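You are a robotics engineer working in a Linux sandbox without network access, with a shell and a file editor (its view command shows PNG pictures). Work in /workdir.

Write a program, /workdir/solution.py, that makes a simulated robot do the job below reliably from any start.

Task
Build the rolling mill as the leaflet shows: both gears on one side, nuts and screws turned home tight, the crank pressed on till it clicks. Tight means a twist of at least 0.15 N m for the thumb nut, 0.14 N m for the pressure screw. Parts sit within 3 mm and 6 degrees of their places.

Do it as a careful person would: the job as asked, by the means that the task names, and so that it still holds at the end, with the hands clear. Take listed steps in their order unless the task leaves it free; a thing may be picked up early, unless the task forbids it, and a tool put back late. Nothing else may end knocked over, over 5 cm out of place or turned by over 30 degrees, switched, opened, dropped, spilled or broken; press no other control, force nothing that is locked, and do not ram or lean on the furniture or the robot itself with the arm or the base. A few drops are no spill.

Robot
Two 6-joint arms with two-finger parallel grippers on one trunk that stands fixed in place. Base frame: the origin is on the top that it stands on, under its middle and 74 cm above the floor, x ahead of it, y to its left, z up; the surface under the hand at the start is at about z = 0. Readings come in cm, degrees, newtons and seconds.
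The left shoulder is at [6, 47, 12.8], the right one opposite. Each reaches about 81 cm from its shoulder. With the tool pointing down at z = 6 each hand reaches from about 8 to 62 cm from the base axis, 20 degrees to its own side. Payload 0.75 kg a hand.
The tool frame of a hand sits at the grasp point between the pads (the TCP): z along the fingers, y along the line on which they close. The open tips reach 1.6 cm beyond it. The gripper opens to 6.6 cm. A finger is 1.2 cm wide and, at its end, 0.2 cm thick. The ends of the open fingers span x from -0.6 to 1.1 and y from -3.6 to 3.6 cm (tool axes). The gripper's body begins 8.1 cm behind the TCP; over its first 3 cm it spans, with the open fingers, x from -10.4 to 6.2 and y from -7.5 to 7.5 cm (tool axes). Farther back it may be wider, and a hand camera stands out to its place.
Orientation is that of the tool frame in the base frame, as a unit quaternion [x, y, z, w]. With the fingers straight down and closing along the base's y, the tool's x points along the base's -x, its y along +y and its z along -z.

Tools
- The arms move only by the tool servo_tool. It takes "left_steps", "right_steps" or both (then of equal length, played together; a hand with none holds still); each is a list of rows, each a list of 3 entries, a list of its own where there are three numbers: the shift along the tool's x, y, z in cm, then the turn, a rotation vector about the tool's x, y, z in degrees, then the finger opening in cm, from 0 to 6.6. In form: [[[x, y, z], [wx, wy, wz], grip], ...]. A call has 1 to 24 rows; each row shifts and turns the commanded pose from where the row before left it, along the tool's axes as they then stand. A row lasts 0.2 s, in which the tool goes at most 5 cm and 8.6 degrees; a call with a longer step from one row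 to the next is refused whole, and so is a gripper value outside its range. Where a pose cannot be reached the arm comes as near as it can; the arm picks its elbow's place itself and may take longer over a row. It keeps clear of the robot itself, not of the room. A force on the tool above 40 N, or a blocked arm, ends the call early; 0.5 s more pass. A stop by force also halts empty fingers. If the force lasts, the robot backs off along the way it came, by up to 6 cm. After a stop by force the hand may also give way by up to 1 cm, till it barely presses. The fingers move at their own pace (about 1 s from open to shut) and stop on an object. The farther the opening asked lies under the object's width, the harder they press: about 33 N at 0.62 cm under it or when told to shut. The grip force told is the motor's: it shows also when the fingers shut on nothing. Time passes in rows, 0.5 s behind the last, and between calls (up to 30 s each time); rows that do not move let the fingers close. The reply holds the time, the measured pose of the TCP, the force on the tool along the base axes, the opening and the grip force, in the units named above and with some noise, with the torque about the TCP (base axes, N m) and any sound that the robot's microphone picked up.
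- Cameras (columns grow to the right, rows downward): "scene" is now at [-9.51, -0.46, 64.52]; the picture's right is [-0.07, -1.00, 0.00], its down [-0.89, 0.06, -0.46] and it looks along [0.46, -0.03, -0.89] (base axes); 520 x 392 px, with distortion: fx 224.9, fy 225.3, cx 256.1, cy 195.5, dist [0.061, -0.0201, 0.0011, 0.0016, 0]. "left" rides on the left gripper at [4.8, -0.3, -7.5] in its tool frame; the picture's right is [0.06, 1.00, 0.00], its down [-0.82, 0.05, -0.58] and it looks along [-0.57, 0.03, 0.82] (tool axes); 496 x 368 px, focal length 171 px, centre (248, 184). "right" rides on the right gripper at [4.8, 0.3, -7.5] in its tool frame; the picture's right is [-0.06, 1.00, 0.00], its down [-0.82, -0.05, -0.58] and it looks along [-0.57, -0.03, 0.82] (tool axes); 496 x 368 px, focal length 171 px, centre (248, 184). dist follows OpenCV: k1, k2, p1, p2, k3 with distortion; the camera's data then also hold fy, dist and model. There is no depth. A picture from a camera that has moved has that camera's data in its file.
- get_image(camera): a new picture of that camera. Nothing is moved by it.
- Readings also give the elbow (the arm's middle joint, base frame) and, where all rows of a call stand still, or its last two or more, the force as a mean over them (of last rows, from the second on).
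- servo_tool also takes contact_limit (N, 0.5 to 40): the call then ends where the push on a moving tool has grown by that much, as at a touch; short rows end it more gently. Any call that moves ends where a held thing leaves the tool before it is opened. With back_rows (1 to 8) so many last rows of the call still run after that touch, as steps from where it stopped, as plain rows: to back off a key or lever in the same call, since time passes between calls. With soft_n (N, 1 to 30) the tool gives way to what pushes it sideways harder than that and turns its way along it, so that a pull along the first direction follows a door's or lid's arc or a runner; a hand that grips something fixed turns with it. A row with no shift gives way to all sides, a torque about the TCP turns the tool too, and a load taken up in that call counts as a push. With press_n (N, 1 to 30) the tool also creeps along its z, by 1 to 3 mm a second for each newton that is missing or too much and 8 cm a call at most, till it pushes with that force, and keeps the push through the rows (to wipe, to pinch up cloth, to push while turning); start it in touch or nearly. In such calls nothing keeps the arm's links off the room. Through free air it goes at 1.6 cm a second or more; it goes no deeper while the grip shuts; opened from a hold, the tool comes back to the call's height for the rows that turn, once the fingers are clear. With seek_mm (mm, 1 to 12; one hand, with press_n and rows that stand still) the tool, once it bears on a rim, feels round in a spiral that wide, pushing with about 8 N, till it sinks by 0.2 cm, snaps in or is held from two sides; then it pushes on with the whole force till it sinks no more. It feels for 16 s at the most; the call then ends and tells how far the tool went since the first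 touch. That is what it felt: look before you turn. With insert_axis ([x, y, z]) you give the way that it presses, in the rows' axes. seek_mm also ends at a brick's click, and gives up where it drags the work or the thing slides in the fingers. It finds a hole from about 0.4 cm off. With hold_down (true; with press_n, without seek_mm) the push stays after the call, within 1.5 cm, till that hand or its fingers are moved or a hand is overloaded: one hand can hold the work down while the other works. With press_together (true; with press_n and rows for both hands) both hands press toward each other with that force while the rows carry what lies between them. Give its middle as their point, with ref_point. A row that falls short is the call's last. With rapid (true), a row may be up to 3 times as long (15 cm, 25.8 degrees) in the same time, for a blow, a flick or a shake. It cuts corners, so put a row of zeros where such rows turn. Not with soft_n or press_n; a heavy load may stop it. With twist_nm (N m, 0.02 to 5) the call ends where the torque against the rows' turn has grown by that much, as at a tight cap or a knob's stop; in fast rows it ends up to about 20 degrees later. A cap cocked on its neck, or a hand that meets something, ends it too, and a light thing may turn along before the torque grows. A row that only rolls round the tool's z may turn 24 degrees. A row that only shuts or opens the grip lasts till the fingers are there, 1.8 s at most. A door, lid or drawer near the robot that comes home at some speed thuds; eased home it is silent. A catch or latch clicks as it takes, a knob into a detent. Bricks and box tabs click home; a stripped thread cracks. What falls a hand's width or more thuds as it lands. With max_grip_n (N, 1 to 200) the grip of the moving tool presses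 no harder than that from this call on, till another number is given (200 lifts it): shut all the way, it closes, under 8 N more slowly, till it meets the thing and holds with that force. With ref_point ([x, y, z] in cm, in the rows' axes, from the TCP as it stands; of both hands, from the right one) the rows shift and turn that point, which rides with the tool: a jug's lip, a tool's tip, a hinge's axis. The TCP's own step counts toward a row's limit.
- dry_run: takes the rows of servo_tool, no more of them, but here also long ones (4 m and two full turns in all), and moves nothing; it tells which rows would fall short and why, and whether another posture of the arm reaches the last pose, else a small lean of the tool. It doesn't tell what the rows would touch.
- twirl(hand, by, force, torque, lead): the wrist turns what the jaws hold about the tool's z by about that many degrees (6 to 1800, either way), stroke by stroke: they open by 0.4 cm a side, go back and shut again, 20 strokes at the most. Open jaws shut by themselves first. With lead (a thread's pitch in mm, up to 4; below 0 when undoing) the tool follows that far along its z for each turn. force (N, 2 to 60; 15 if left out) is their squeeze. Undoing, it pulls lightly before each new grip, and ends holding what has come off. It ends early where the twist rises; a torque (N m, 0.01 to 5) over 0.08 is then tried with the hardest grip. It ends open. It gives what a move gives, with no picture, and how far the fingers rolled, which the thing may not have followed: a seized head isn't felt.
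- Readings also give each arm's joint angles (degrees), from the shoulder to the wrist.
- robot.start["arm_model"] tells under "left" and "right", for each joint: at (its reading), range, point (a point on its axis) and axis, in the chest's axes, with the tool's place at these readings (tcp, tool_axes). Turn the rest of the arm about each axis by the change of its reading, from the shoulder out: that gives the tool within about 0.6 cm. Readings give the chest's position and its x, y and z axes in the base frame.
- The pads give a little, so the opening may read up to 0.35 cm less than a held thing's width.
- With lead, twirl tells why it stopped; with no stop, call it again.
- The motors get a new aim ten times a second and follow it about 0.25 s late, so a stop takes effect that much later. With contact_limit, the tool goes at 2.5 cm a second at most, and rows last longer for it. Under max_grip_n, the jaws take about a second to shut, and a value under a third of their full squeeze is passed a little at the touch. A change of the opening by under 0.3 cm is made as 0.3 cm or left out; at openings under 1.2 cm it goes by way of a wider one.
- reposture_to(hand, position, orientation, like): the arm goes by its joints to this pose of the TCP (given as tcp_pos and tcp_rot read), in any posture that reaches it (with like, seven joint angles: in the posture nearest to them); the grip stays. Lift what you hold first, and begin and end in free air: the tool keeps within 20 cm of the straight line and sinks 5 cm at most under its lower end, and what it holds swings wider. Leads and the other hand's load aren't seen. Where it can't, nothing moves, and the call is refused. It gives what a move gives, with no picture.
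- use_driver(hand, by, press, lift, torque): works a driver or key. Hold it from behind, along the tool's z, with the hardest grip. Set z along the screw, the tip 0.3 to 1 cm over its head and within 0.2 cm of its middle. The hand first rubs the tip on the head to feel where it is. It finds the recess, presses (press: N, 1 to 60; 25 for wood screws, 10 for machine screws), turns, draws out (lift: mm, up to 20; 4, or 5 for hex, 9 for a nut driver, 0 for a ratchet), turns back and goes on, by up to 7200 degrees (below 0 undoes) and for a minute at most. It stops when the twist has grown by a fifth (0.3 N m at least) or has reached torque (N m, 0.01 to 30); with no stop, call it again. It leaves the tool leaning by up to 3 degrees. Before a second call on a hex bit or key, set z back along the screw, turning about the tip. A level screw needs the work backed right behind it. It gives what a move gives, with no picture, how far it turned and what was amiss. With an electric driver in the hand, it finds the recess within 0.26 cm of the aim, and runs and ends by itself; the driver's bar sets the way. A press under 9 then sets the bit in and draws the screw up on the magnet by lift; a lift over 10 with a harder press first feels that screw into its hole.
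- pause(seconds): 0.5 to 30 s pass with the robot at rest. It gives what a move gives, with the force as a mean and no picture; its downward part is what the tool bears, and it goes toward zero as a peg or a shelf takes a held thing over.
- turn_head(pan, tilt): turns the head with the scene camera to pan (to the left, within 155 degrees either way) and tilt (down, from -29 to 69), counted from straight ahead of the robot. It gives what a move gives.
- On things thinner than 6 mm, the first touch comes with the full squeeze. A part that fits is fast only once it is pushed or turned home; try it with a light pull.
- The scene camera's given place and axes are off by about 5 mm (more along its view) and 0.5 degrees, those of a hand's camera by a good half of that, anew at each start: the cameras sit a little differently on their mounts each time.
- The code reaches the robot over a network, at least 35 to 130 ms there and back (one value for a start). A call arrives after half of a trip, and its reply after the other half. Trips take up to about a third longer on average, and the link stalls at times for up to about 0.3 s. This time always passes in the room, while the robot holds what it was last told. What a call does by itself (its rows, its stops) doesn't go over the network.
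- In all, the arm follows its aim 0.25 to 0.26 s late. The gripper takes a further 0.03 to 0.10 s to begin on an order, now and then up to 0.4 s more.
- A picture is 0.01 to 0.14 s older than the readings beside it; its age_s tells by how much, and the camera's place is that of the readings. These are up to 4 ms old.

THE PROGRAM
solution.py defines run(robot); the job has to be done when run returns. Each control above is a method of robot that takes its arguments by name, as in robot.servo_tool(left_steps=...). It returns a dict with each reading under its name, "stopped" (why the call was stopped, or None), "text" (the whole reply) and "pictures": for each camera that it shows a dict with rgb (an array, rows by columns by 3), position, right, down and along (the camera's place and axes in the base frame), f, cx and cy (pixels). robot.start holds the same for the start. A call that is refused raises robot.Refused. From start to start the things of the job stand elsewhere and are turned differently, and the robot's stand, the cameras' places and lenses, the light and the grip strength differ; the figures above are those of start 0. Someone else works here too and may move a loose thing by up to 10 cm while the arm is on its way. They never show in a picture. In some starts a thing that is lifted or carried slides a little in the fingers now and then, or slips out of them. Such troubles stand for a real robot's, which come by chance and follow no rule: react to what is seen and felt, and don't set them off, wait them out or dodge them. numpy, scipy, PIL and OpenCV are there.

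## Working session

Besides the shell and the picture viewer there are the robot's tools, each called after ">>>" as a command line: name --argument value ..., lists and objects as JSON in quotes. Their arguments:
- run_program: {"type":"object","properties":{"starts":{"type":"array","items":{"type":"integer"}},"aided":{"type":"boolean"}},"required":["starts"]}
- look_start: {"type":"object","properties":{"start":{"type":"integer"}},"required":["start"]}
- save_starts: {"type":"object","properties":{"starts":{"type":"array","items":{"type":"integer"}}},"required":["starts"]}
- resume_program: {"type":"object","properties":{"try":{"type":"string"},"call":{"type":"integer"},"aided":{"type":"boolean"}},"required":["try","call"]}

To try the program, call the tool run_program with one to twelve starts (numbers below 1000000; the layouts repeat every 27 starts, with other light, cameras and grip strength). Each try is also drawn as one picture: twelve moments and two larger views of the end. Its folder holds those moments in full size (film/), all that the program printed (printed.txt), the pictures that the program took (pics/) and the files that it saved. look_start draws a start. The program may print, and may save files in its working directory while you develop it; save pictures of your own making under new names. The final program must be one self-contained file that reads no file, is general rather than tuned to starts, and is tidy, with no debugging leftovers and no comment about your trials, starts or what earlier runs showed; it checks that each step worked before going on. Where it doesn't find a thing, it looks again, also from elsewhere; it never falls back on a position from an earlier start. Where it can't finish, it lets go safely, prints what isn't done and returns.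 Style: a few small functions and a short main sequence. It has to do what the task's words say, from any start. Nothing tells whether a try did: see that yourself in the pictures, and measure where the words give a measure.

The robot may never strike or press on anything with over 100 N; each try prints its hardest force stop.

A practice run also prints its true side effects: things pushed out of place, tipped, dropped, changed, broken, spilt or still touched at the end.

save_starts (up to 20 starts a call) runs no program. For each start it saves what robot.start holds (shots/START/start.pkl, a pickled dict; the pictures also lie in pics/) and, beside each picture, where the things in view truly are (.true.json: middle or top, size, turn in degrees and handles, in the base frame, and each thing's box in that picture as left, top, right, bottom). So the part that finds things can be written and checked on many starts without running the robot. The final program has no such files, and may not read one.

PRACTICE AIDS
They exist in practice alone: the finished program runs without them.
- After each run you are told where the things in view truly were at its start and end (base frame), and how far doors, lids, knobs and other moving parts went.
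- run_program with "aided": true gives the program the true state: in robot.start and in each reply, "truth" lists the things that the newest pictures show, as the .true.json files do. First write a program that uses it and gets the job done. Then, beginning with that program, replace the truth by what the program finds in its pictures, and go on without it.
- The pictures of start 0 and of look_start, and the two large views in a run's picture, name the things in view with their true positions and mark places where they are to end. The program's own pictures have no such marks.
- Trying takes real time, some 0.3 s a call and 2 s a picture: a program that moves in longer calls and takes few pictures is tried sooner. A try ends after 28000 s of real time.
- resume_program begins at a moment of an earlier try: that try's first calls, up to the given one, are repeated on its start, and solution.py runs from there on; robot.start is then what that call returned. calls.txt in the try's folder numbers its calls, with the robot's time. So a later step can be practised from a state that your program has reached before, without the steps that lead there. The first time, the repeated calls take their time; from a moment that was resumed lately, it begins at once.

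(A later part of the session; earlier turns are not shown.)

View /workdir/v/ends.png

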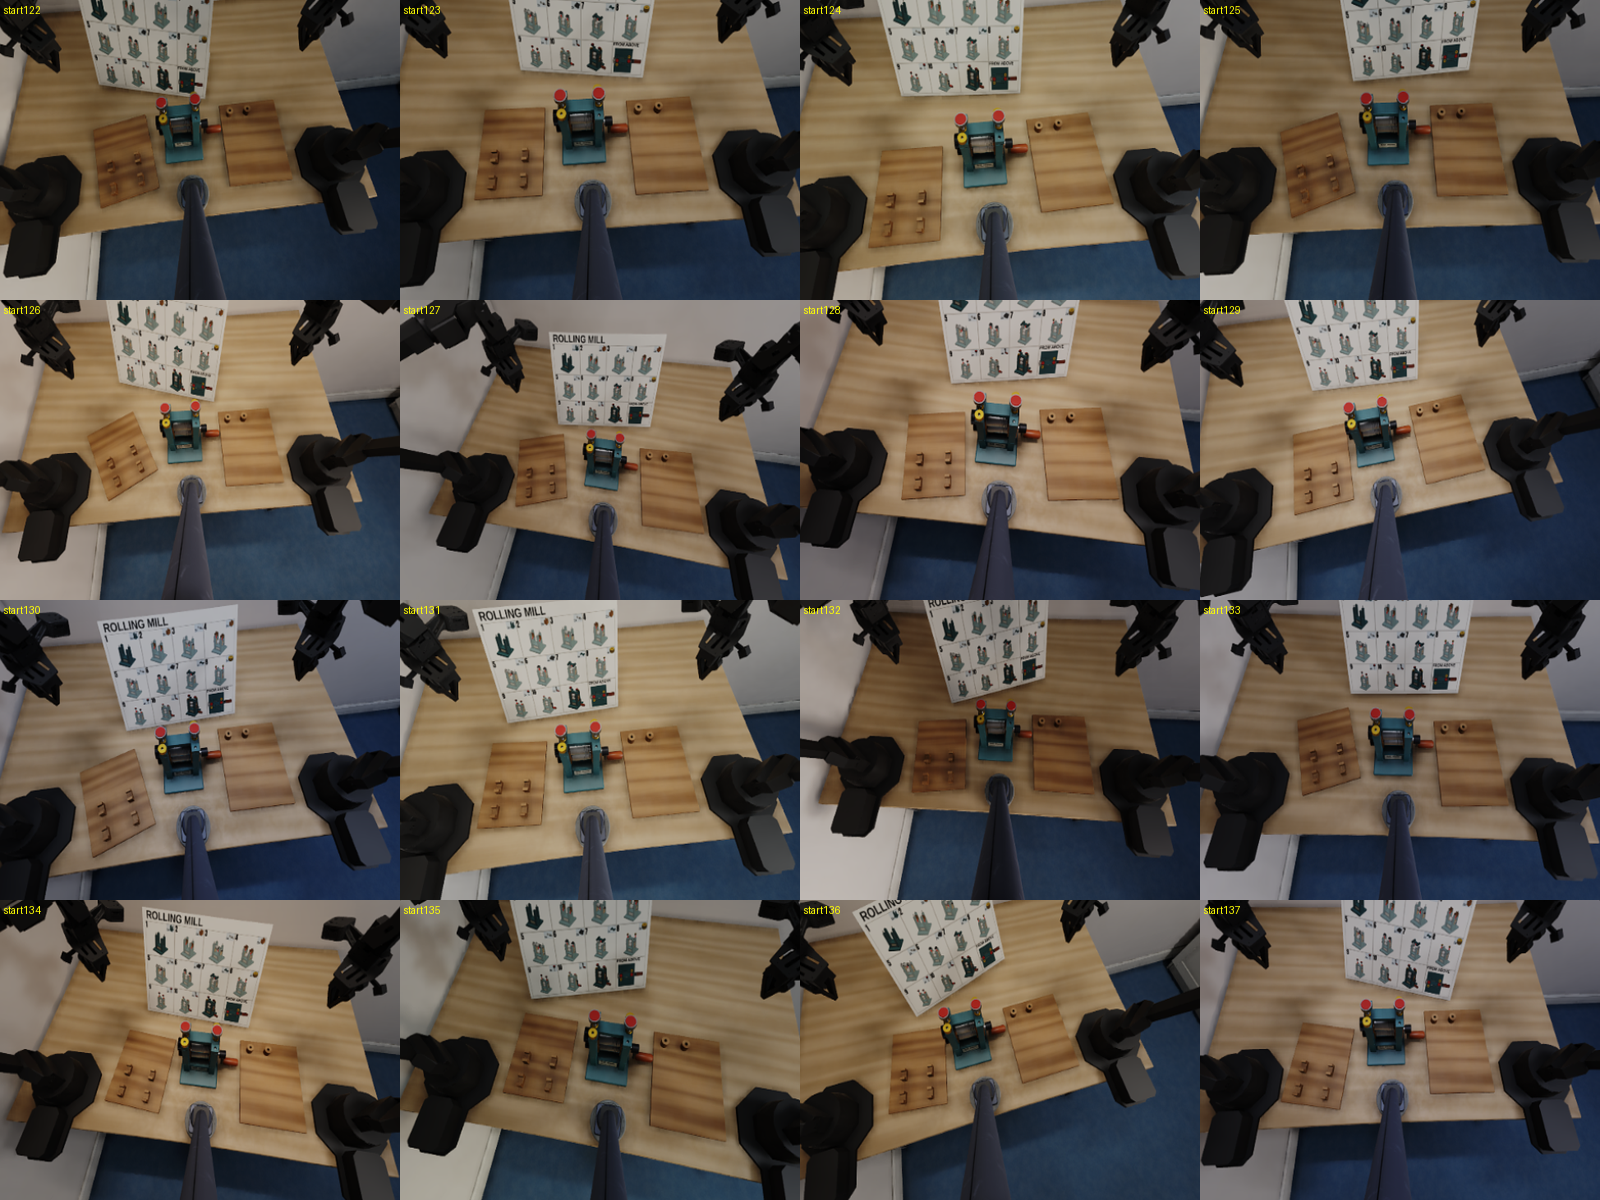

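View /workdir/v/lefts.png

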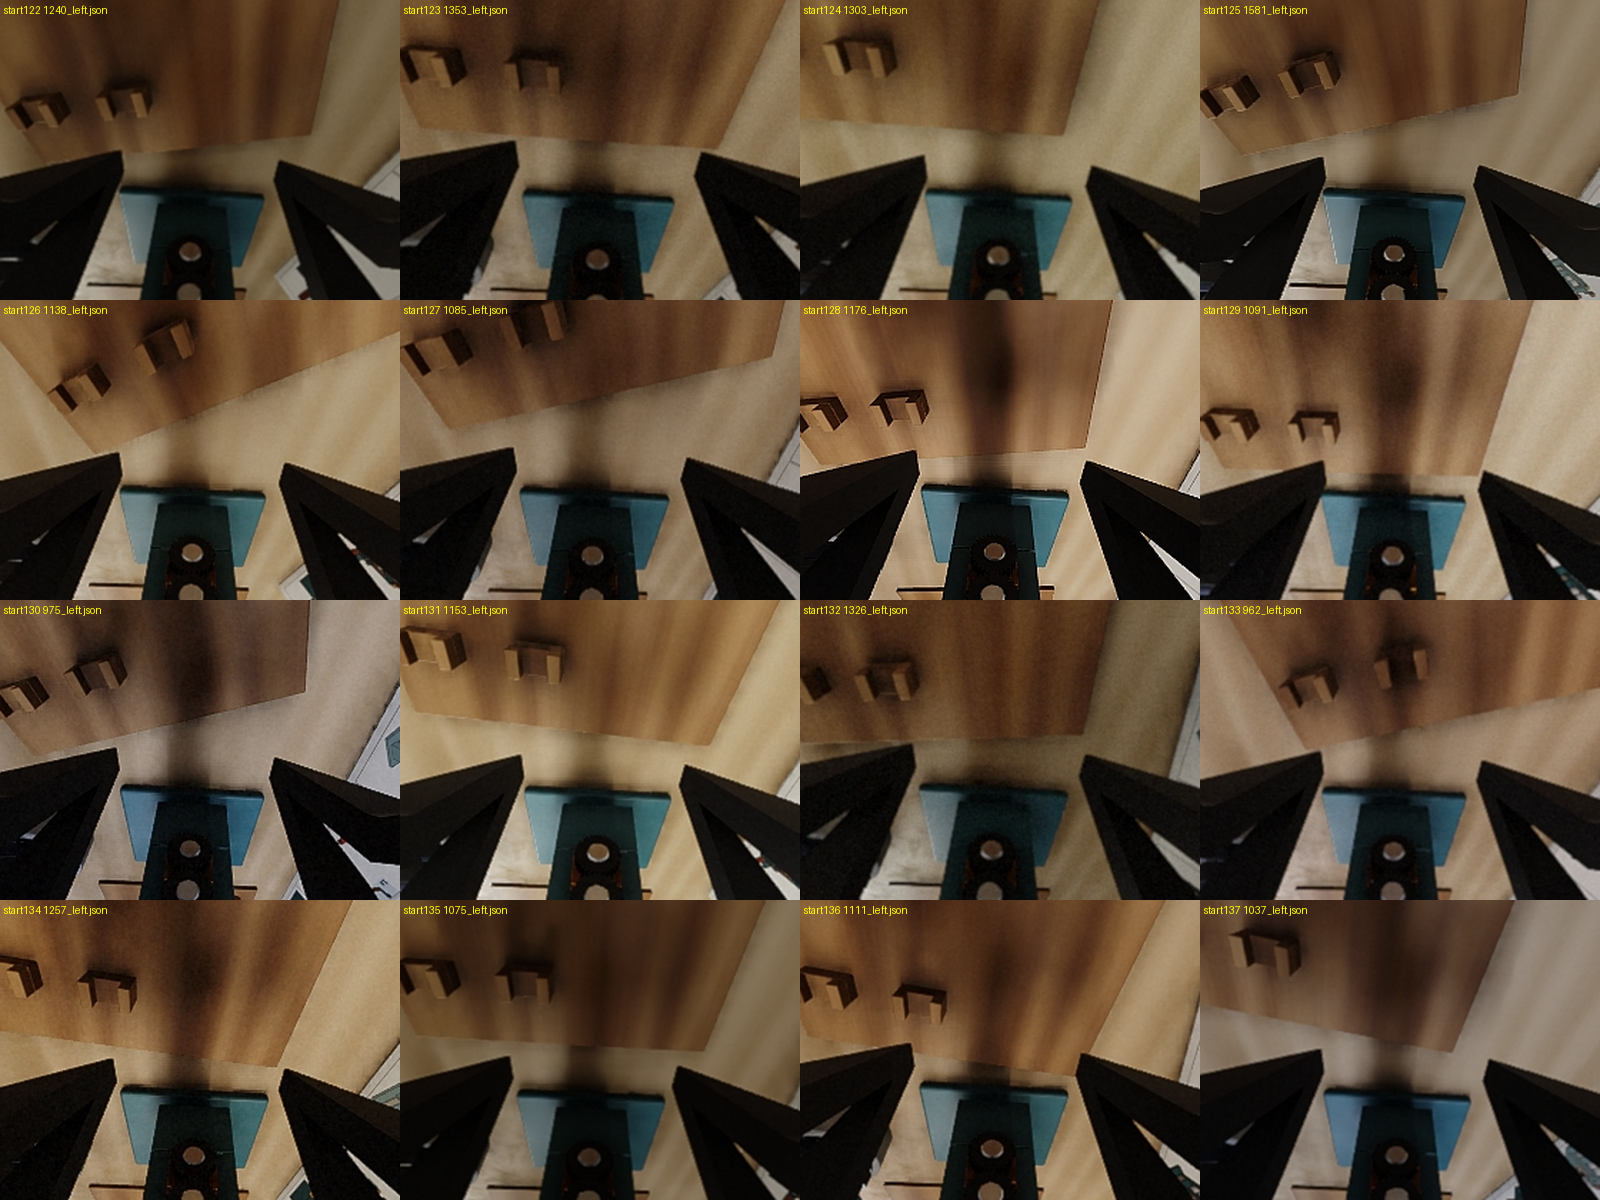

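>>> run_program --starts '[138,139,140,141,142,143]'

```text
start 138: the program ran to its end; ended at 2382 s after 1354 calls; force stops 0; side effects: none; picture: runs/057_start138/film.png
truly, at the start (base frame, cm): bronze bearing middle [0.2, -16.1, 2.3], turned -136.0 degrees; bronze bearing middle [5.2, -25.6, 2.5], turned -87.0 degrees; bronze bearing middle [5.5, -32.4, 2.5], turned -87.0 degrees; bronze bearing middle [10.3, -17.8, 2.5], turned 15.0 degrees; pressure block middle [11.3, -23.4, 1.9], turned -35.0 degrees; pressure block middle [12.3, -34.3, 1.9], turned -102.0 degrees; drive roller middle [2.7, 20.5, 2.9], turned 39.0 degrees; top roller middle [8.6, 23.2, 2.9], turned 24.0 degrees; mill bridge middle [20.1, 19.0, 1.7], turned 111.0 degrees; thumb nut middle [19.5, -15.1, 1.5], turned -172.0 degrees; pressure screw middle [32.0, -27.4, 1.5], turned -94.0 degrees; thumb nut middle [10.0, -29.0, 1.5], turned 50.0 degrees; pressure screw middle [24.1, -23.9, 3.8], turned 93.0 degrees; mill crank middle [21.9, -31.1, 2.0], turned 3.0 degrees; fittings board middle [14.7, -25.2, 1.5], turned -87.0 degrees
truly, at the end (base frame, cm): bronze bearing middle [17.5, -2.5, 12.2], turned -90.0 degrees; bronze bearing middle [17.5, -2.4, 8.7], turned -90.0 degrees; pressure block middle [17.5, -2.4, 14.0], turned -90.0 degrees; pressure block middle [17.5, 6.4, 14.0], turned -90.0 degrees; drive roller middle [17.5, 1.6, 8.6], turned -180.0 degrees; top roller middle [17.5, 2.8, 12.0], turned -15.0 degrees; mill bridge middle [17.5, 1.9, 16.5], turned 89.0 degrees; thumb nut middle [20.1, -2.4, 17.7], turned -179.0 degrees; pressure screw middle [17.5, 6.3, 18.1], turned -75.0 degrees; thumb nut middle [14.9, 6.4, 17.7], turned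 -76.0 degrees; pressure screw middle [17.4, -2.5, 18.1], turned 139.0 degrees; mill crank middle [18.1, -8.0, 5.7], turned 0.0 degrees; fittings board middle [14.7, -25.2, 1.5], turned -87.0 degrees; roller board middle [10.7, 23.1, 1.6], turned -73.0 degrees; mill frame middle [17.5, 2.0, 8.9], turned -90.0 degrees; rolling mill leaflet middle [48.3, 3.5, 13.3], turned -81.0 degrees
Hitch: the bearing has slipped
Hitch: the block is not where it was
The mill is built.

start 139: the program ran to its end; ended at 2176 s after 1271 calls; force stops 0; side effects: none; picture: runs/057_start139/film.png
truly, at the start (base frame, cm): bronze bearing middle [4.2, -14.5, 2.5], turned -13.0 degrees; bronze bearing middle [6.4, -24.7, 2.5], turned -161.0 degrees; bronze bearing middle [2.5, -31.6, 2.5], turned 32.0 degrees; bronze bearing middle [11.8, -17.8, 2.5], turned -93.0 degrees; pressure block middle [11.5, -24.6, 1.9], turned -93.0 degrees; pressure block middle [12.5, -34.1, 1.9], turned -135.0 degrees; drive roller middle [1.3, 24.9, 2.9], turned -50.0 degrees; top roller middle [7.7, 26.5, 2.9], turned -55.0 degrees; mill bridge middle [16.7, 26.7, 1.7], turned -84.0 degrees; thumb nut middle [26.6, -11.6, 0.7], turned -8.0 degrees; pressure screw middle [24.0, -17.9, 3.8], turned 87.0 degrees; thumb nut middle [17.7, -22.8, 1.5], turned 87.0 degrees; pressure screw middle [23.7, -24.3, 3.8], turned 87.0 degrees; mill crank middle [20.9, -31.2, 2.0], turned -3.0 degrees; fittings board middle [14.2, -24.7, 1.5], turned -93.0 degrees; rolling mill leaflet middle [44.6, -3.0, 13.3], turned -107.0 degrees
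truly, at the end (base frame, cm): bronze bearing middle [17.5, -2.4, 8.7], turned -90.0 degrees; bronze bearing middle [17.5, -2.4, 12.2], turned 90.0 degrees; pressure block middle [17.5, -2.4, 14.0], turned -90.0 degrees; drive roller middle [17.5, 1.6, 8.6], turned -180.0 degrees; top roller middle [17.5, 2.7, 12.0], turned -131.0 degrees; mill bridge middle [17.6, 1.9, 16.5], turned -90.0 degrees; thumb nut middle [20.1, -2.4, 17.7], turned -21.0 degrees; pressure screw middle [17.6, -2.5, 18.1], turned -147.0 degrees; thumb nut middle [14.9, 6.4, 17.7], turned 4.0 degrees; pressure screw middle [17.6, 6.3, 18.1], turned 150.0 degrees; mill crank middle [18.0, -8.0, 5.6], turned 0.0 degrees; fittings board middle [14.1, -24.8, 1.5], turned -93.0 degrees; roller board middle [9.8, 26.0, 1.6], turned -84.0 degrees; mill frame middle [17.5, 2.0, 8.9], turned -90.0 degrees; rolling mill leaflet middle [44.6, -3.0, 13.3], turned -107.0 degrees
Hitch: the screw has turned in the fingers
The mill is built.

start 140: the program ran to its end; ended at 2456 s after 1407 calls; force stops 0; side effects: none; picture: runs/057_start140/film.png
truly, at the start (base frame, cm): bronze bearing middle [-0.4, -18.4, 2.1], turned -140.0 degrees; bronze bearing middle [5.0, -23.0, 2.5], turned -90.0 degrees; bronze bearing middle [5.0, -29.8, 2.5], turned -90.0 degrees; bronze bearing middle [8.9, -11.0, 2.1], turned -77.0 degrees; pressure block middle [11.8, -23.0, 1.9], turned -90.0 degrees; pressure block middle [10.6, -35.3, 1.3], turned -130.0 degrees; drive roller middle [3.8, 24.7, 2.9], turned -57.0 degrees; top roller middle [10.3, 25.5, 2.9], turned -62.0 degrees; mill bridge middle [19.3, 24.6, 1.7], turned -91.0 degrees; thumb nut middle [6.4, -18.2, 1.5],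 turned 49.0 degrees; pressure screw middle [24.0, -15.8, 3.8], turned 90.0 degrees; thumb nut middle [9.9, -30.1, 1.5], turned 91.0 degrees; pressure screw middle [25.5, -20.8, 2.3], turned -160.0 degrees; mill crank middle [21.5, -29.2, 2.0], turned 0.0 degrees; fittings board middle [14.5, -23.0, 1.5], turned -90.0 degrees
truly, at the end (base frame, cm): bronze bearing middle [17.5, 6.4, 12.2], turned -90.0 degrees; bronze bearing middle [17.5, -2.4, 8.7], turned -90.0 degrees; bronze bearing middle [17.5, -2.4, 12.2], turned 90.0 degrees; pressure block middle [17.5, -2.4, 14.0], turned -90.0 degrees; pressure block middle [17.5, 6.4, 14.0], turned -90.0 degrees; drive roller middle [17.5, 1.6, 8.6], turned -180.0 degrees; top roller middle [17.5, 2.7, 12.0], turned -139.0 degrees; mill bridge middle [17.5, 1.9, 16.5], turned -90.0 degrees; thumb nut middle [20.1, -2.4, 17.7], turned 28.0 degrees; pressure screw middle [17.4, -2.5, 18.1], turned 131.0 degrees; thumb nut middle [14.9, 6.4, 17.7], turned 176.0 degrees; pressure screw middle [17.5, 6.3, 18.1], turned -116.0 degrees; mill crank middle [18.2, -8.0, 5.7], turned 0.0 degrees; fittings board middle [14.5, -23.0, 1.5], turned -90.0 degrees; roller board middle [12.3, 24.8, 1.6], turned -91.0 degrees; rolling mill leaflet middle [44.7, -6.5, 13.3], turned -82.0 degrees
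Hitch: the bearing has slipped
Hitch: the bearing has turned in the fingers
Hitch: the block has slipped
The mill is built.

start 141: the program ran to its end; ended at 2238 s after 1230 calls; force stops 0; side effects: none; picture: runs/057_start141/film.png
truly, at the start (base frame, cm): bronze bearing middle [7.8, -18.5, 2.5], turned -174.0 degrees; bronze bearing middle [2.0, -23.0, 2.5], turned 92.0 degrees; bronze bearing middle [5.4, -33.1, 2.5], turned -171.0 degrees; bronze bearing middle [8.9, -12.2, 2.2], turned -179.0 degrees; pressure block middle [11.7, -29.4, 1.9], turned -59.0 degrees; pressure block middle [14.0, -35.4, 1.6], turned 136.0 degrees; drive roller middle [4.3, 25.6, 2.9], turned -68.0 degrees; top roller middle [10.8, 26.9, 2.9], turned -69.0 degrees; mill bridge middle [20.1, 31.4, 1.7], turned -57.0 degrees; thumb nut middle [12.9, -18.4, 1.5], turned 158.0 degrees; pressure screw middle [25.9, -22.6, 1.4], turned -77.0 degrees; thumb nut middle [4.3, -27.9, 1.5], turned -176.0 degrees; pressure screw middle [36.9, -27.3, 1.5], turned 169.0 degrees; mill crank middle [21.6, -29.0, 2.0], turned 7.0 degrees; fittings board middle [13.9, -23.6, 1.5], turned -83.0 degrees; rolling mill leaflet middle [44.7, 10.1, 13.3], turned -101.0 degrees
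truly, at the end (base frame, cm): bronze bearing middle [17.5, -2.4, 8.7], turned 90.0 degrees; bronze bearing middle [17.5, -2.4, 12.2], turned -90.0 degrees; pressure block middle [17.5, -2.4, 14.0], turned -90.0 degrees; pressure block middle [17.5, 6.4, 14.0], turned 91.0 degrees; drive roller middle [17.5, 1.6, 8.6], turned -180.0 degrees; top roller middle [17.5, 2.7, 12.0], turned -146.0 degrees; mill bridge middle [17.4, 1.9, 16.5], turned -90.0 degrees; thumb nut middle [20.1, -2.4, 17.7], turned 120.0 degrees; pressure screw middle [17.4, -2.5, 18.1], turned -30.0 degrees; thumb nut middle [14.9, 6.4, 17.7], turned 39.0 degrees; pressure screw middle [17.5, 6.3, 18.1], turned -136.0 degrees; mill crank middle [18.2, -8.0, 5.7], turned 0.0 degrees; roller board middle [12.8, 26.3, 1.6], turned -87.0 degrees; fittings board middle [13.9, -23.6, 1.5], turned -83.0 degrees; rolling mill leaflet middle [44.8, 10.1, 13.3], turned -100.0 degrees; mill frame middle [17.5, 2.0, 8.9], turned -90.0 degrees
Hitch: the nut is not where it was
Hitch: the screw has turned in the fingers
The mill is built.

start 142: the program ran to its end; ended at 1850 s after 966 calls; force stops 0; side effects: none; picture: runs/057_start142/film.png
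truly, at the start (base frame, cm): bronze bearing middle [4.2, -11.3, 2.3], turned 45.0 degrees; bronze bearing middle [4.7, -22.7, 2.5], turned -97.0 degrees; bronze bearing middle [3.8, -29.5, 2.5], turned -97.0 degrees; bronze bearing middle [10.6, -17.6, 2.5], turned -171.0 degrees; pressure block middle [11.4, -23.6, 1.9], turned -97.0 degrees; pressure block middle [10.6, -30.3, 1.9], turned -97.0 degrees; drive roller middle [3.2, 25.5, 2.9], turned -64.0 degrees; top roller middle [9.6, 27.2, 2.9], turned -66.0 degrees; mill bridge middle [18.2, 32.3, 1.7], turned 62.0 degrees; thumb nut middle [21.1, -15.5, 1.5], turned -71.0 degrees; pressure screw middle [27.2, -14.1, 1.0], turned 81.0 degrees; thumb nut middle [17.7, -22.3, 1.5], turned 83.0 degrees; pressure screw middle [23.6, -24.3, 3.8], turned 83.0 degrees; mill crank middle [20.3, -31.0, 2.0], turned -7.0 degrees; fittings board middle [14.1, -23.9, 1.5], turned -97.0 degrees; roller board middle [11.6, 26.7, 1.6], turned -84.0 degrees
truly, at the end (base frame, cm): bronze bearing middle [17.5, -2.4, 12.2], turned 90.0 degrees; bronze bearing middle [17.5, -2.4, 8.7], turned 90.0 degrees; pressure block middle [17.5, -2.4, 14.0], turned -90.0 degrees; pressure block middle [17.5, 6.4, 14.0], turned 90.0 degrees; drive roller middle [17.5, 1.6, 8.6], turned -180.0 degrees; top roller middle [17.5, 2.8, 12.0], turned -178.0 degrees; mill bridge middle [17.5, 2.0, 16.5], turned 90.0 degrees; thumb nut middle [20.1, -2.4, 17.7], turned -122.0 degrees; pressure screw middle [17.5, 6.4, 18.1], turned 178.0 degrees; thumb nut middle [14.9, 6.4, 17.7], turned 140.0 degrees; pressure screw middle [17.5, -2.4, 18.1], turned 143.0 degrees; mill crank middle [18.3, -8.0, 5.7], turned 0.0 degrees; fittings board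 middle [14.1, -23.9, 1.5], turned -97.0 degrees; roller board middle [11.6, 26.7, 1.6], turned -84.0 degrees; rolling mill leaflet middle [44.4, 7.4, 13.3], turned -89.0 degrees; mill frame middle [17.5, 2.0, 8.9], turned -90.0 degrees
The mill is built.

start 143: the program ran to its end; ended at 2180 s after 1199 calls; force stops 0; side effects: none; picture: runs/057_start143/film.png
truly, at the start (base frame, cm): bronze bearing middle [4.2, -11.4, 2.5], turned -101.0 degrees; bronze bearing middle [10.9, -28.4, 2.5], turned -2.0 degrees; bronze bearing middle [4.3, -28.8, 2.5], turned -7.0 degrees; bronze bearing middle [12.1, -16.2, 2.5], turned -100.0 degrees; pressure block middle [10.8, -22.9, 1.9], turned -100.0 degrees; pressure block middle [8.8, -34.3, 1.6], turned 51.0 degrees; drive roller middle [9.2, 21.5, 2.9], turned -65.0 degrees; top roller middle [15.4, 23.7, 2.9], turned -66.0 degrees; mill bridge middle [23.3, 33.7, 1.7], turned -137.0 degrees; thumb nut middle [18.2, -16.6, 1.5], turned 80.0 degrees; pressure screw middle [25.8, -19.0, 2.3], turned 40.0 degrees; thumb nut middle [17.2, -22.0, 1.5], turned 80.0 degrees; pressure screw middle [23.0, -24.3, 3.8], turned 80.0 degrees; mill crank middle [19.2, -30.8, 2.0], turned -10.0 degrees; fittings board middle [13.5, -23.4, 1.5], turned -100.0 degrees; roller board middle [17.5, 23.4, 1.6], turned -79.0 degrees
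truly, at the end (base frame, cm): bronze bearing middle [17.5, -2.4, 8.7], turned 90.0 degrees; bronze bearing middle [17.5, -2.4, 12.2], turned -90.0 degrees; pressure block middle [17.5, -2.4, 14.0], turned -90.0 degrees; pressure block middle [17.5, 6.4, 14.0], turned -90.0 degrees; drive roller middle [17.5, 1.6, 8.6], turned -180.0 degrees; top roller middle [17.5, 2.8, 12.0], turned -169.0 degrees; mill bridge middle [17.5, 1.9, 16.5], turned 89.0 degrees; thumb nut middle [20.1, -2.4, 17.7], turned 58.0 degrees; pressure screw middle [17.5, 6.3, 18.1], turned -107.0 degrees; thumb nut middle [14.9, 6.4, 17.7], turned 147.0 degrees; pressure screw middle [17.4, -2.5, 18.1], turned 139.0 degrees; mill crank middle [18.3, -8.0, 5.7], turned 0.0 degrees; roller board middle [17.5, 23.4, 1.6], turned -79.0 degrees; fittings board middle [13.5, -23.4, 1.5], turned -101.0 degrees; rolling mill leaflet middle [47.1, 12.2, 13.3], turned -76.0 degrees; mill frame middle [17.5, 2.0, 8.9], turned -90.0 degrees
The mill is built.
```

>>> run_program --starts '[144,145,146,147,148]'

```text
start 144: the program ran to its end; ended at 2355 s after 1252 calls; force stops 0; side effects: none; picture: runs/058_start144/film.png
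truly, at the start (base frame, cm): bronze bearing middle [1.8, -15.4, 2.5], turned 42.0 degrees; bronze bearing middle [4.7, -24.6, 2.5], turned -89.0 degrees; bronze bearing middle [6.1, -33.2, 2.5], turned 127.0 degrees; bronze bearing middle [9.6, -11.2, 1.7], turned 91.0 degrees; pressure block middle [11.5, -24.4, 1.9], turned -89.0 degrees; pressure block middle [11.7, -31.2, 1.9], turned -89.0 degrees; drive roller middle [1.6, 25.5, 2.9], turned 11.0 degrees; top roller middle [8.0, 26.8, 2.9], turned -2.0 degrees; mill bridge middle [16.6, 20.7, 1.7], turned -93.0 degrees; thumb nut middle [17.5, -15.2, 1.5], turned 162.0 degrees; pressure screw middle [32.7, -29.2, 1.5], turned -43.0 degrees; thumb nut middle [17.5, -22.3, 1.5], turned 91.0 degrees; pressure screw middle [30.5, -16.1, 3.0], turned 28.0 degrees; mill crank middle [21.3, -30.5, 2.0], turned 1.0 degrees; fittings board middle [14.2, -24.4, 1.5], turned -89.0 degrees; roller board middle [10.0, 26.2, 1.6], turned -87.0 degrees
truly, at the end (base frame, cm): bronze bearing middle [17.5, -2.4, 8.7], turned -90.0 degrees; bronze bearing middle [17.5, -2.4, 12.2], turned 90.0 degrees; pressure block middle [17.5, -2.4, 14.0], turned -90.0 degrees; pressure block middle [17.5, 6.4, 14.0], turned 90.0 degrees; drive roller middle [17.5, 1.6, 8.6], turned -180.0 degrees; top roller middle [17.5, 2.8, 12.0], turned -128.0 degrees; mill bridge middle [17.5, 1.9, 16.5], turned -90.0 degrees; thumb nut middle [20.1, -2.4, 17.7], turned 136.0 degrees; pressure screw middle [17.4, -2.5, 18.1], turned -34.0 degrees; thumb nut middle [14.9, 6.4, 17.7], turned 11.0 degrees; pressure screw middle [17.5, 6.3, 18.1], turned 65.0 degrees; mill crank middle [18.2, -8.0, 5.7], turned 0.0 degrees; fittings board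 middle [14.2, -24.4, 1.5], turned -89.0 degrees; roller board middle [10.0, 26.2, 1.6], turned -87.0 degrees; mill frame middle [17.5, 2.0, 8.9], turned -90.0 degrees; rolling mill leaflet middle [45.6, 0.5, 13.3], turned -84.0 degrees
Hitch: the screw has turned in the fingers
Hitch: the screw is not where it was
The mill is built.

start 145: the program ran to its end; ended at 2006 s after 1110 calls; force stops 0; side effects: none; picture: runs/058_start145/film.png
truly, at the start (base frame, cm): bronze bearing middle [0.7, -14.9, 2.5], turned -136.0 degrees; bronze bearing middle [5.1, -23.2, 2.5], turned -148.0 degrees; bronze bearing middle [3.5, -31.1, 2.5], turned -92.0 degrees; bronze bearing middle [9.1, -10.6, 1.3], turned 98.0 degrees; pressure block middle [10.5, -24.5, 1.9], turned -92.0 degrees; pressure block middle [11.6, -30.2, 1.9], turned 30.0 degrees; drive roller middle [3.9, 25.4, 2.9], turned -54.0 degrees; top roller middle [10.3, 26.6, 2.9], turned -59.0 degrees; mill bridge middle [19.3, 26.2, 1.7], turned -88.0 degrees; thumb nut middle [13.0, -19.8, 1.5], turned -105.0 degrees; pressure screw middle [23.0, -17.7, 3.8], turned 88.0 degrees; thumb nut middle [16.7, -22.7, 1.5], turned 88.0 degrees; pressure screw middle [37.5, -27.6, 1.5], turned -88.0 degrees; mill crank middle [20.0, -31.1, 2.0], turned -2.0 degrees; fittings board middle [13.2, -24.6, 1.5], turned -92.0 degrees; rolling mill leaflet middle [44.3, 10.1, 13.3], turned -75.0 degrees
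truly, at the end (base frame, cm): bronze bearing middle [17.5, -2.4, 8.7], turned 90.0 degrees; bronze bearing middle [17.5, -2.4, 12.2], turned 90.0 degrees; pressure block middle [17.5, -2.4, 14.0], turned -90.0 degrees; pressure block middle [17.5, 6.4, 14.0], turned 90.0 degrees; drive roller middle [17.5, 1.6, 8.6], turned 180.0 degrees; top roller middle [17.5, 2.8, 12.0], turned -6.0 degrees; mill bridge middle [17.5, 2.0, 16.5], turned -90.0 degrees; thumb nut middle [14.9, 6.4, 17.7], turned -54.0 degrees; pressure screw middle [17.5, -2.4, 18.1], turned 111.0 degrees; thumb nut middle [20.1, -2.4, 17.7], turned 113.0 degrees; pressure screw middle [17.5, 6.4, 18.1], turned -136.0 degrees; mill crank middle [18.2, -8.0, 5.7], turned 0.0 degrees; roller board middle [12.4, 25.9, 1.6], turned -88.0 degrees; fittings board middle [13.2, -24.6, 1.5], turned -92.0 degrees; rolling mill leaflet middle [44.3, 10.1, 13.3], turned -75.0 degrees; mill frame middle [17.5, 2.0, 8.9], turned -90.0 degrees
Hitch: the fingers miss the bearing
The mill is built.

start 146: the program ran to its end; ended at 2156 s after 1200 calls; force stops 0; side effects: none; picture: runs/058_start146/film.png
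truly, at the start (base frame, cm): bronze bearing middle [2.7, -12.0, 2.4], turned 38.0 degrees; bronze bearing middle [5.0, -23.4, 2.5], turned -93.0 degrees; bronze bearing middle [4.8, -32.8, 2.5], turned -105.0 degrees; bronze bearing middle [10.2, -14.6, 2.5], turned -112.0 degrees; pressure block middle [11.8, -23.9, 1.9], turned -93.0 degrees; pressure block middle [12.3, -33.1, 1.9], turned 101.0 degrees; drive roller middle [1.9, 22.8, 2.9], turned -22.0 degrees; top roller middle [8.4, 23.8, 2.9], turned -34.0 degrees; mill bridge middle [18.1, 19.2, 1.7], turned 97.0 degrees; thumb nut middle [18.0, -11.0, 0.7], turned 89.0 degrees; pressure screw middle [24.4, -17.4, 3.8], turned 87.0 degrees; thumb nut middle [17.1, -23.1, 1.5], turned -72.0 degrees; pressure screw middle [24.0, -23.8, 3.8], turned 87.0 degrees; mill crank middle [21.1, -30.7, 2.0], turned -3.0 degrees; fittings board middle [14.4, -24.0, 1.5], turned -93.0 degrees; roller board middle [10.4, 23.1, 1.6], turned -90.0 degrees
truly, at the end (base frame, cm): bronze bearing middle [17.5, -2.4, 12.2], turned 90.0 degrees; bronze bearing middle [17.5, -2.5, 8.7], turned 90.0 degrees; pressure block middle [17.5, -2.4, 14.0], turned -90.0 degrees; pressure block middle [17.5, 6.3, 14.0], turned 90.0 degrees; drive roller middle [17.5, 1.6, 8.6], turned -180.0 degrees; top roller middle [17.5, 2.6, 12.0], turned -134.0 degrees; mill bridge middle [17.5, 1.9, 16.5], turned 90.0 degrees; thumb nut middle [14.9, 6.4, 17.7], turned 67.0 degrees; pressure screw middle [17.4, -2.5, 18.1], turned 66.0 degrees; thumb nut middle [20.1, -2.4, 17.7], turned -83.0 degrees; pressure screw middle [17.5, 6.3, 18.1], turned 9.0 degrees; mill crank middle [18.0, -8.0, 5.6], turned 0.0 degrees; fittings board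 middle [14.4, -24.1, 1.5], turned -94.0 degrees; roller board middle [10.4, 23.1, 1.6], turned -90.0 degrees; rolling mill leaflet middle [47.0, 9.7, 13.3], turned -105.0 degrees; mill frame middle [17.5, 2.0, 8.9], turned -90.0 degrees
Hitch: the nut has slipped
The mill is built.

start 147: the program ran to its end; ended at 2418 s after 1292 calls; force stops 0; side effects: none; picture: runs/058_start147/film.png
truly, at the start (base frame, cm): bronze bearing middle [3.6, -17.1, 2.5], turned -117.0 degrees; bronze bearing middle [2.9, -23.1, 2.5], turned 147.0 degrees; bronze bearing middle [4.1, -31.7, 2.5], turned -81.0 degrees; bronze bearing middle [14.8, -11.4, 2.3], turned 39.0 degrees; pressure block middle [11.8, -23.0, 1.9], turned -90.0 degrees; pressure block middle [9.9, -28.0, 1.9], turned -2.0 degrees; drive roller middle [6.1, 23.5, 2.9], turned -63.0 degrees; top roller middle [12.4, 25.3, 2.9], turned -65.0 degrees; mill bridge middle [19.4, 32.3, 1.7], turned 93.0 degrees; thumb nut middle [3.3, -11.6, 1.0], turned 61.0 degrees; pressure screw middle [33.2, -27.4, 1.5], turned -87.0 degrees; thumb nut middle [17.9, -21.0, 1.5], turned 90.0 degrees; pressure screw middle [25.9, -20.9, 2.3], turned -64.0 degrees; mill crank middle [21.5, -29.2, 2.0], turned 0.0 degrees; fittings board middle [14.5, -23.0, 1.5], turned -90.0 degrees; roller board middle [14.5, 24.8, 1.6], turned -83.0 degrees
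truly, at the end (base frame, cm): bronze bearing middle [17.5, -2.5, 8.7], turned 90.0 degrees; bronze bearing middle [17.5, -2.5, 12.2], turned 90.0 degrees; pressure block middle [17.5, -2.4, 14.0], turned -90.0 degrees; drive roller middle [17.5, 1.6, 8.6], turned -180.0 degrees; top roller middle [17.5, 2.7, 12.0], turned -132.0 degrees; mill bridge middle [17.5, 1.9, 16.5], turned 90.0 degrees; thumb nut middle [14.9, 6.4, 17.7], turned 173.0 degrees; pressure screw middle [17.5, 6.3, 18.1], turned -135.0 degrees; thumb nut middle [20.1, -2.4, 17.7], turned 82.0 degrees; pressure screw middle [17.5, -2.5, 18.1], turned 79.0 degrees; mill crank middle [18.3, -8.0, 5.7], turned 0.0 degrees; roller board middle [14.5, 24.8, 1.6], turned -83.0 degrees; fittings board middle [14.5, -23.0, 1.5], turned -90.0 degrees; mill frame middle [17.5, 2.0, 8.9], turned -90.0 degrees; rolling mill leaflet middle [45.0, 0.0, 13.3], turned -94.0 degrees
Hitch: the fingers miss the block
The mill is built.

start 148: the program ran to its end; ended at 920 s after 534 calls; force stops 0; side effects: mill leaflet is still touched; picture: runs/058_start148/film.png
truly, at the start (base frame, cm): bronze bearing middle [3.4, -14.8, 2.5], turned 139.0 degrees; bronze bearing middle [6.5, -23.8, 2.5], turned -92.0 degrees; bronze bearing middle [6.2, -30.6, 2.5], turned -92.0 degrees; bronze bearing middle [18.3, -16.4, 2.5], turned -152.0 degrees; pressure block middle [12.0, -25.7, 1.9], turned 87.0 degrees; pressure block middle [14.6, -36.2, 1.3], turned -165.0 degrees; drive roller middle [3.5, 19.8, 2.9], turned -58.0 degrees; top roller middle [9.8, 21.7, 2.9], turned -60.0 degrees; mill bridge middle [18.3, 25.5, 1.7], turned 90.0 degrees; thumb nut middle [8.6, -11.6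, 0.7], turned -6.0 degrees; pressure screw middle [25.7, -17.2, 3.8], turned 88.0 degrees; thumb nut middle [19.4, -22.2, 1.5], turned 88.0 degrees; pressure screw middle [25.5, -23.6, 3.8], turned 88.0 degrees; mill crank middle [22.7, -30.6, 2.0], turned -2.0 degrees; fittings board middle [16.0, -24.1, 1.5], turned -92.0 degrees
truly, at the end (base frame, cm): bronze bearing middle [17.5, -2.4, 8.7], turned 90.0 degrees; bronze bearing middle [17.5, -2.4, 12.2], turned 91.0 degrees; bronze bearing middle [17.5, 6.4, 12.2], turned 90.0 degrees; bronze bearing middle [17.5, 6.4, 8.7], turned 90.0 degrees; pressure block middle [17.5, -2.4, 14.0], turned 90.0 degrees; pressure block middle [27.6, 10.0, 1.1], turned 17.0 degrees; drive roller middle [17.5, 1.8, 8.6], turned -109.0 degrees; top roller middle [17.5, 2.8, 12.0], turned -118.0 degrees; mill bridge middle [18.3, 25.5, 1.7], turned 90.0 degrees; thumb nut middle [8.6, -11.6, 0.7], turned -6.0 degrees; pressure screw middle [25.7, -17.2, 3.8], turned 88.0 degrees; thumb nut middle [19.4, -22.2, 1.5], turned 88.0 degrees; pressure screw middle [25.5, -23.6, 3.8], turned 88.0 degrees; mill crank middle [22.7, -30.6, 2.0], turned -2.0 degrees; mill frame middle [17.5, 2.0, 8.9], turned -90.0 degrees; rolling mill leaflet middle [47.4, 4.6, 13.3], turned -100.0 degrees
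Hitch: the right arm has no clear way
Hitch: the right arm has no clear way
Hitch: the right arm has no clear way
Hitch: the right arm has no clear way
Hitch: the right arm has no clear way
Hitch: the right arm has no clear way
Hitch: the right arm has no clear way
Hitch: the right arm has no clear way
Not done: block, bridge, nut, nut, screw, screw, crank
Hitch: the right arm has no clear way
Hitch: the right arm has no clear way
Hitch: the right arm has no clear way
Hitch: the right arm has no clear way
Not done: the hands are not parked
```

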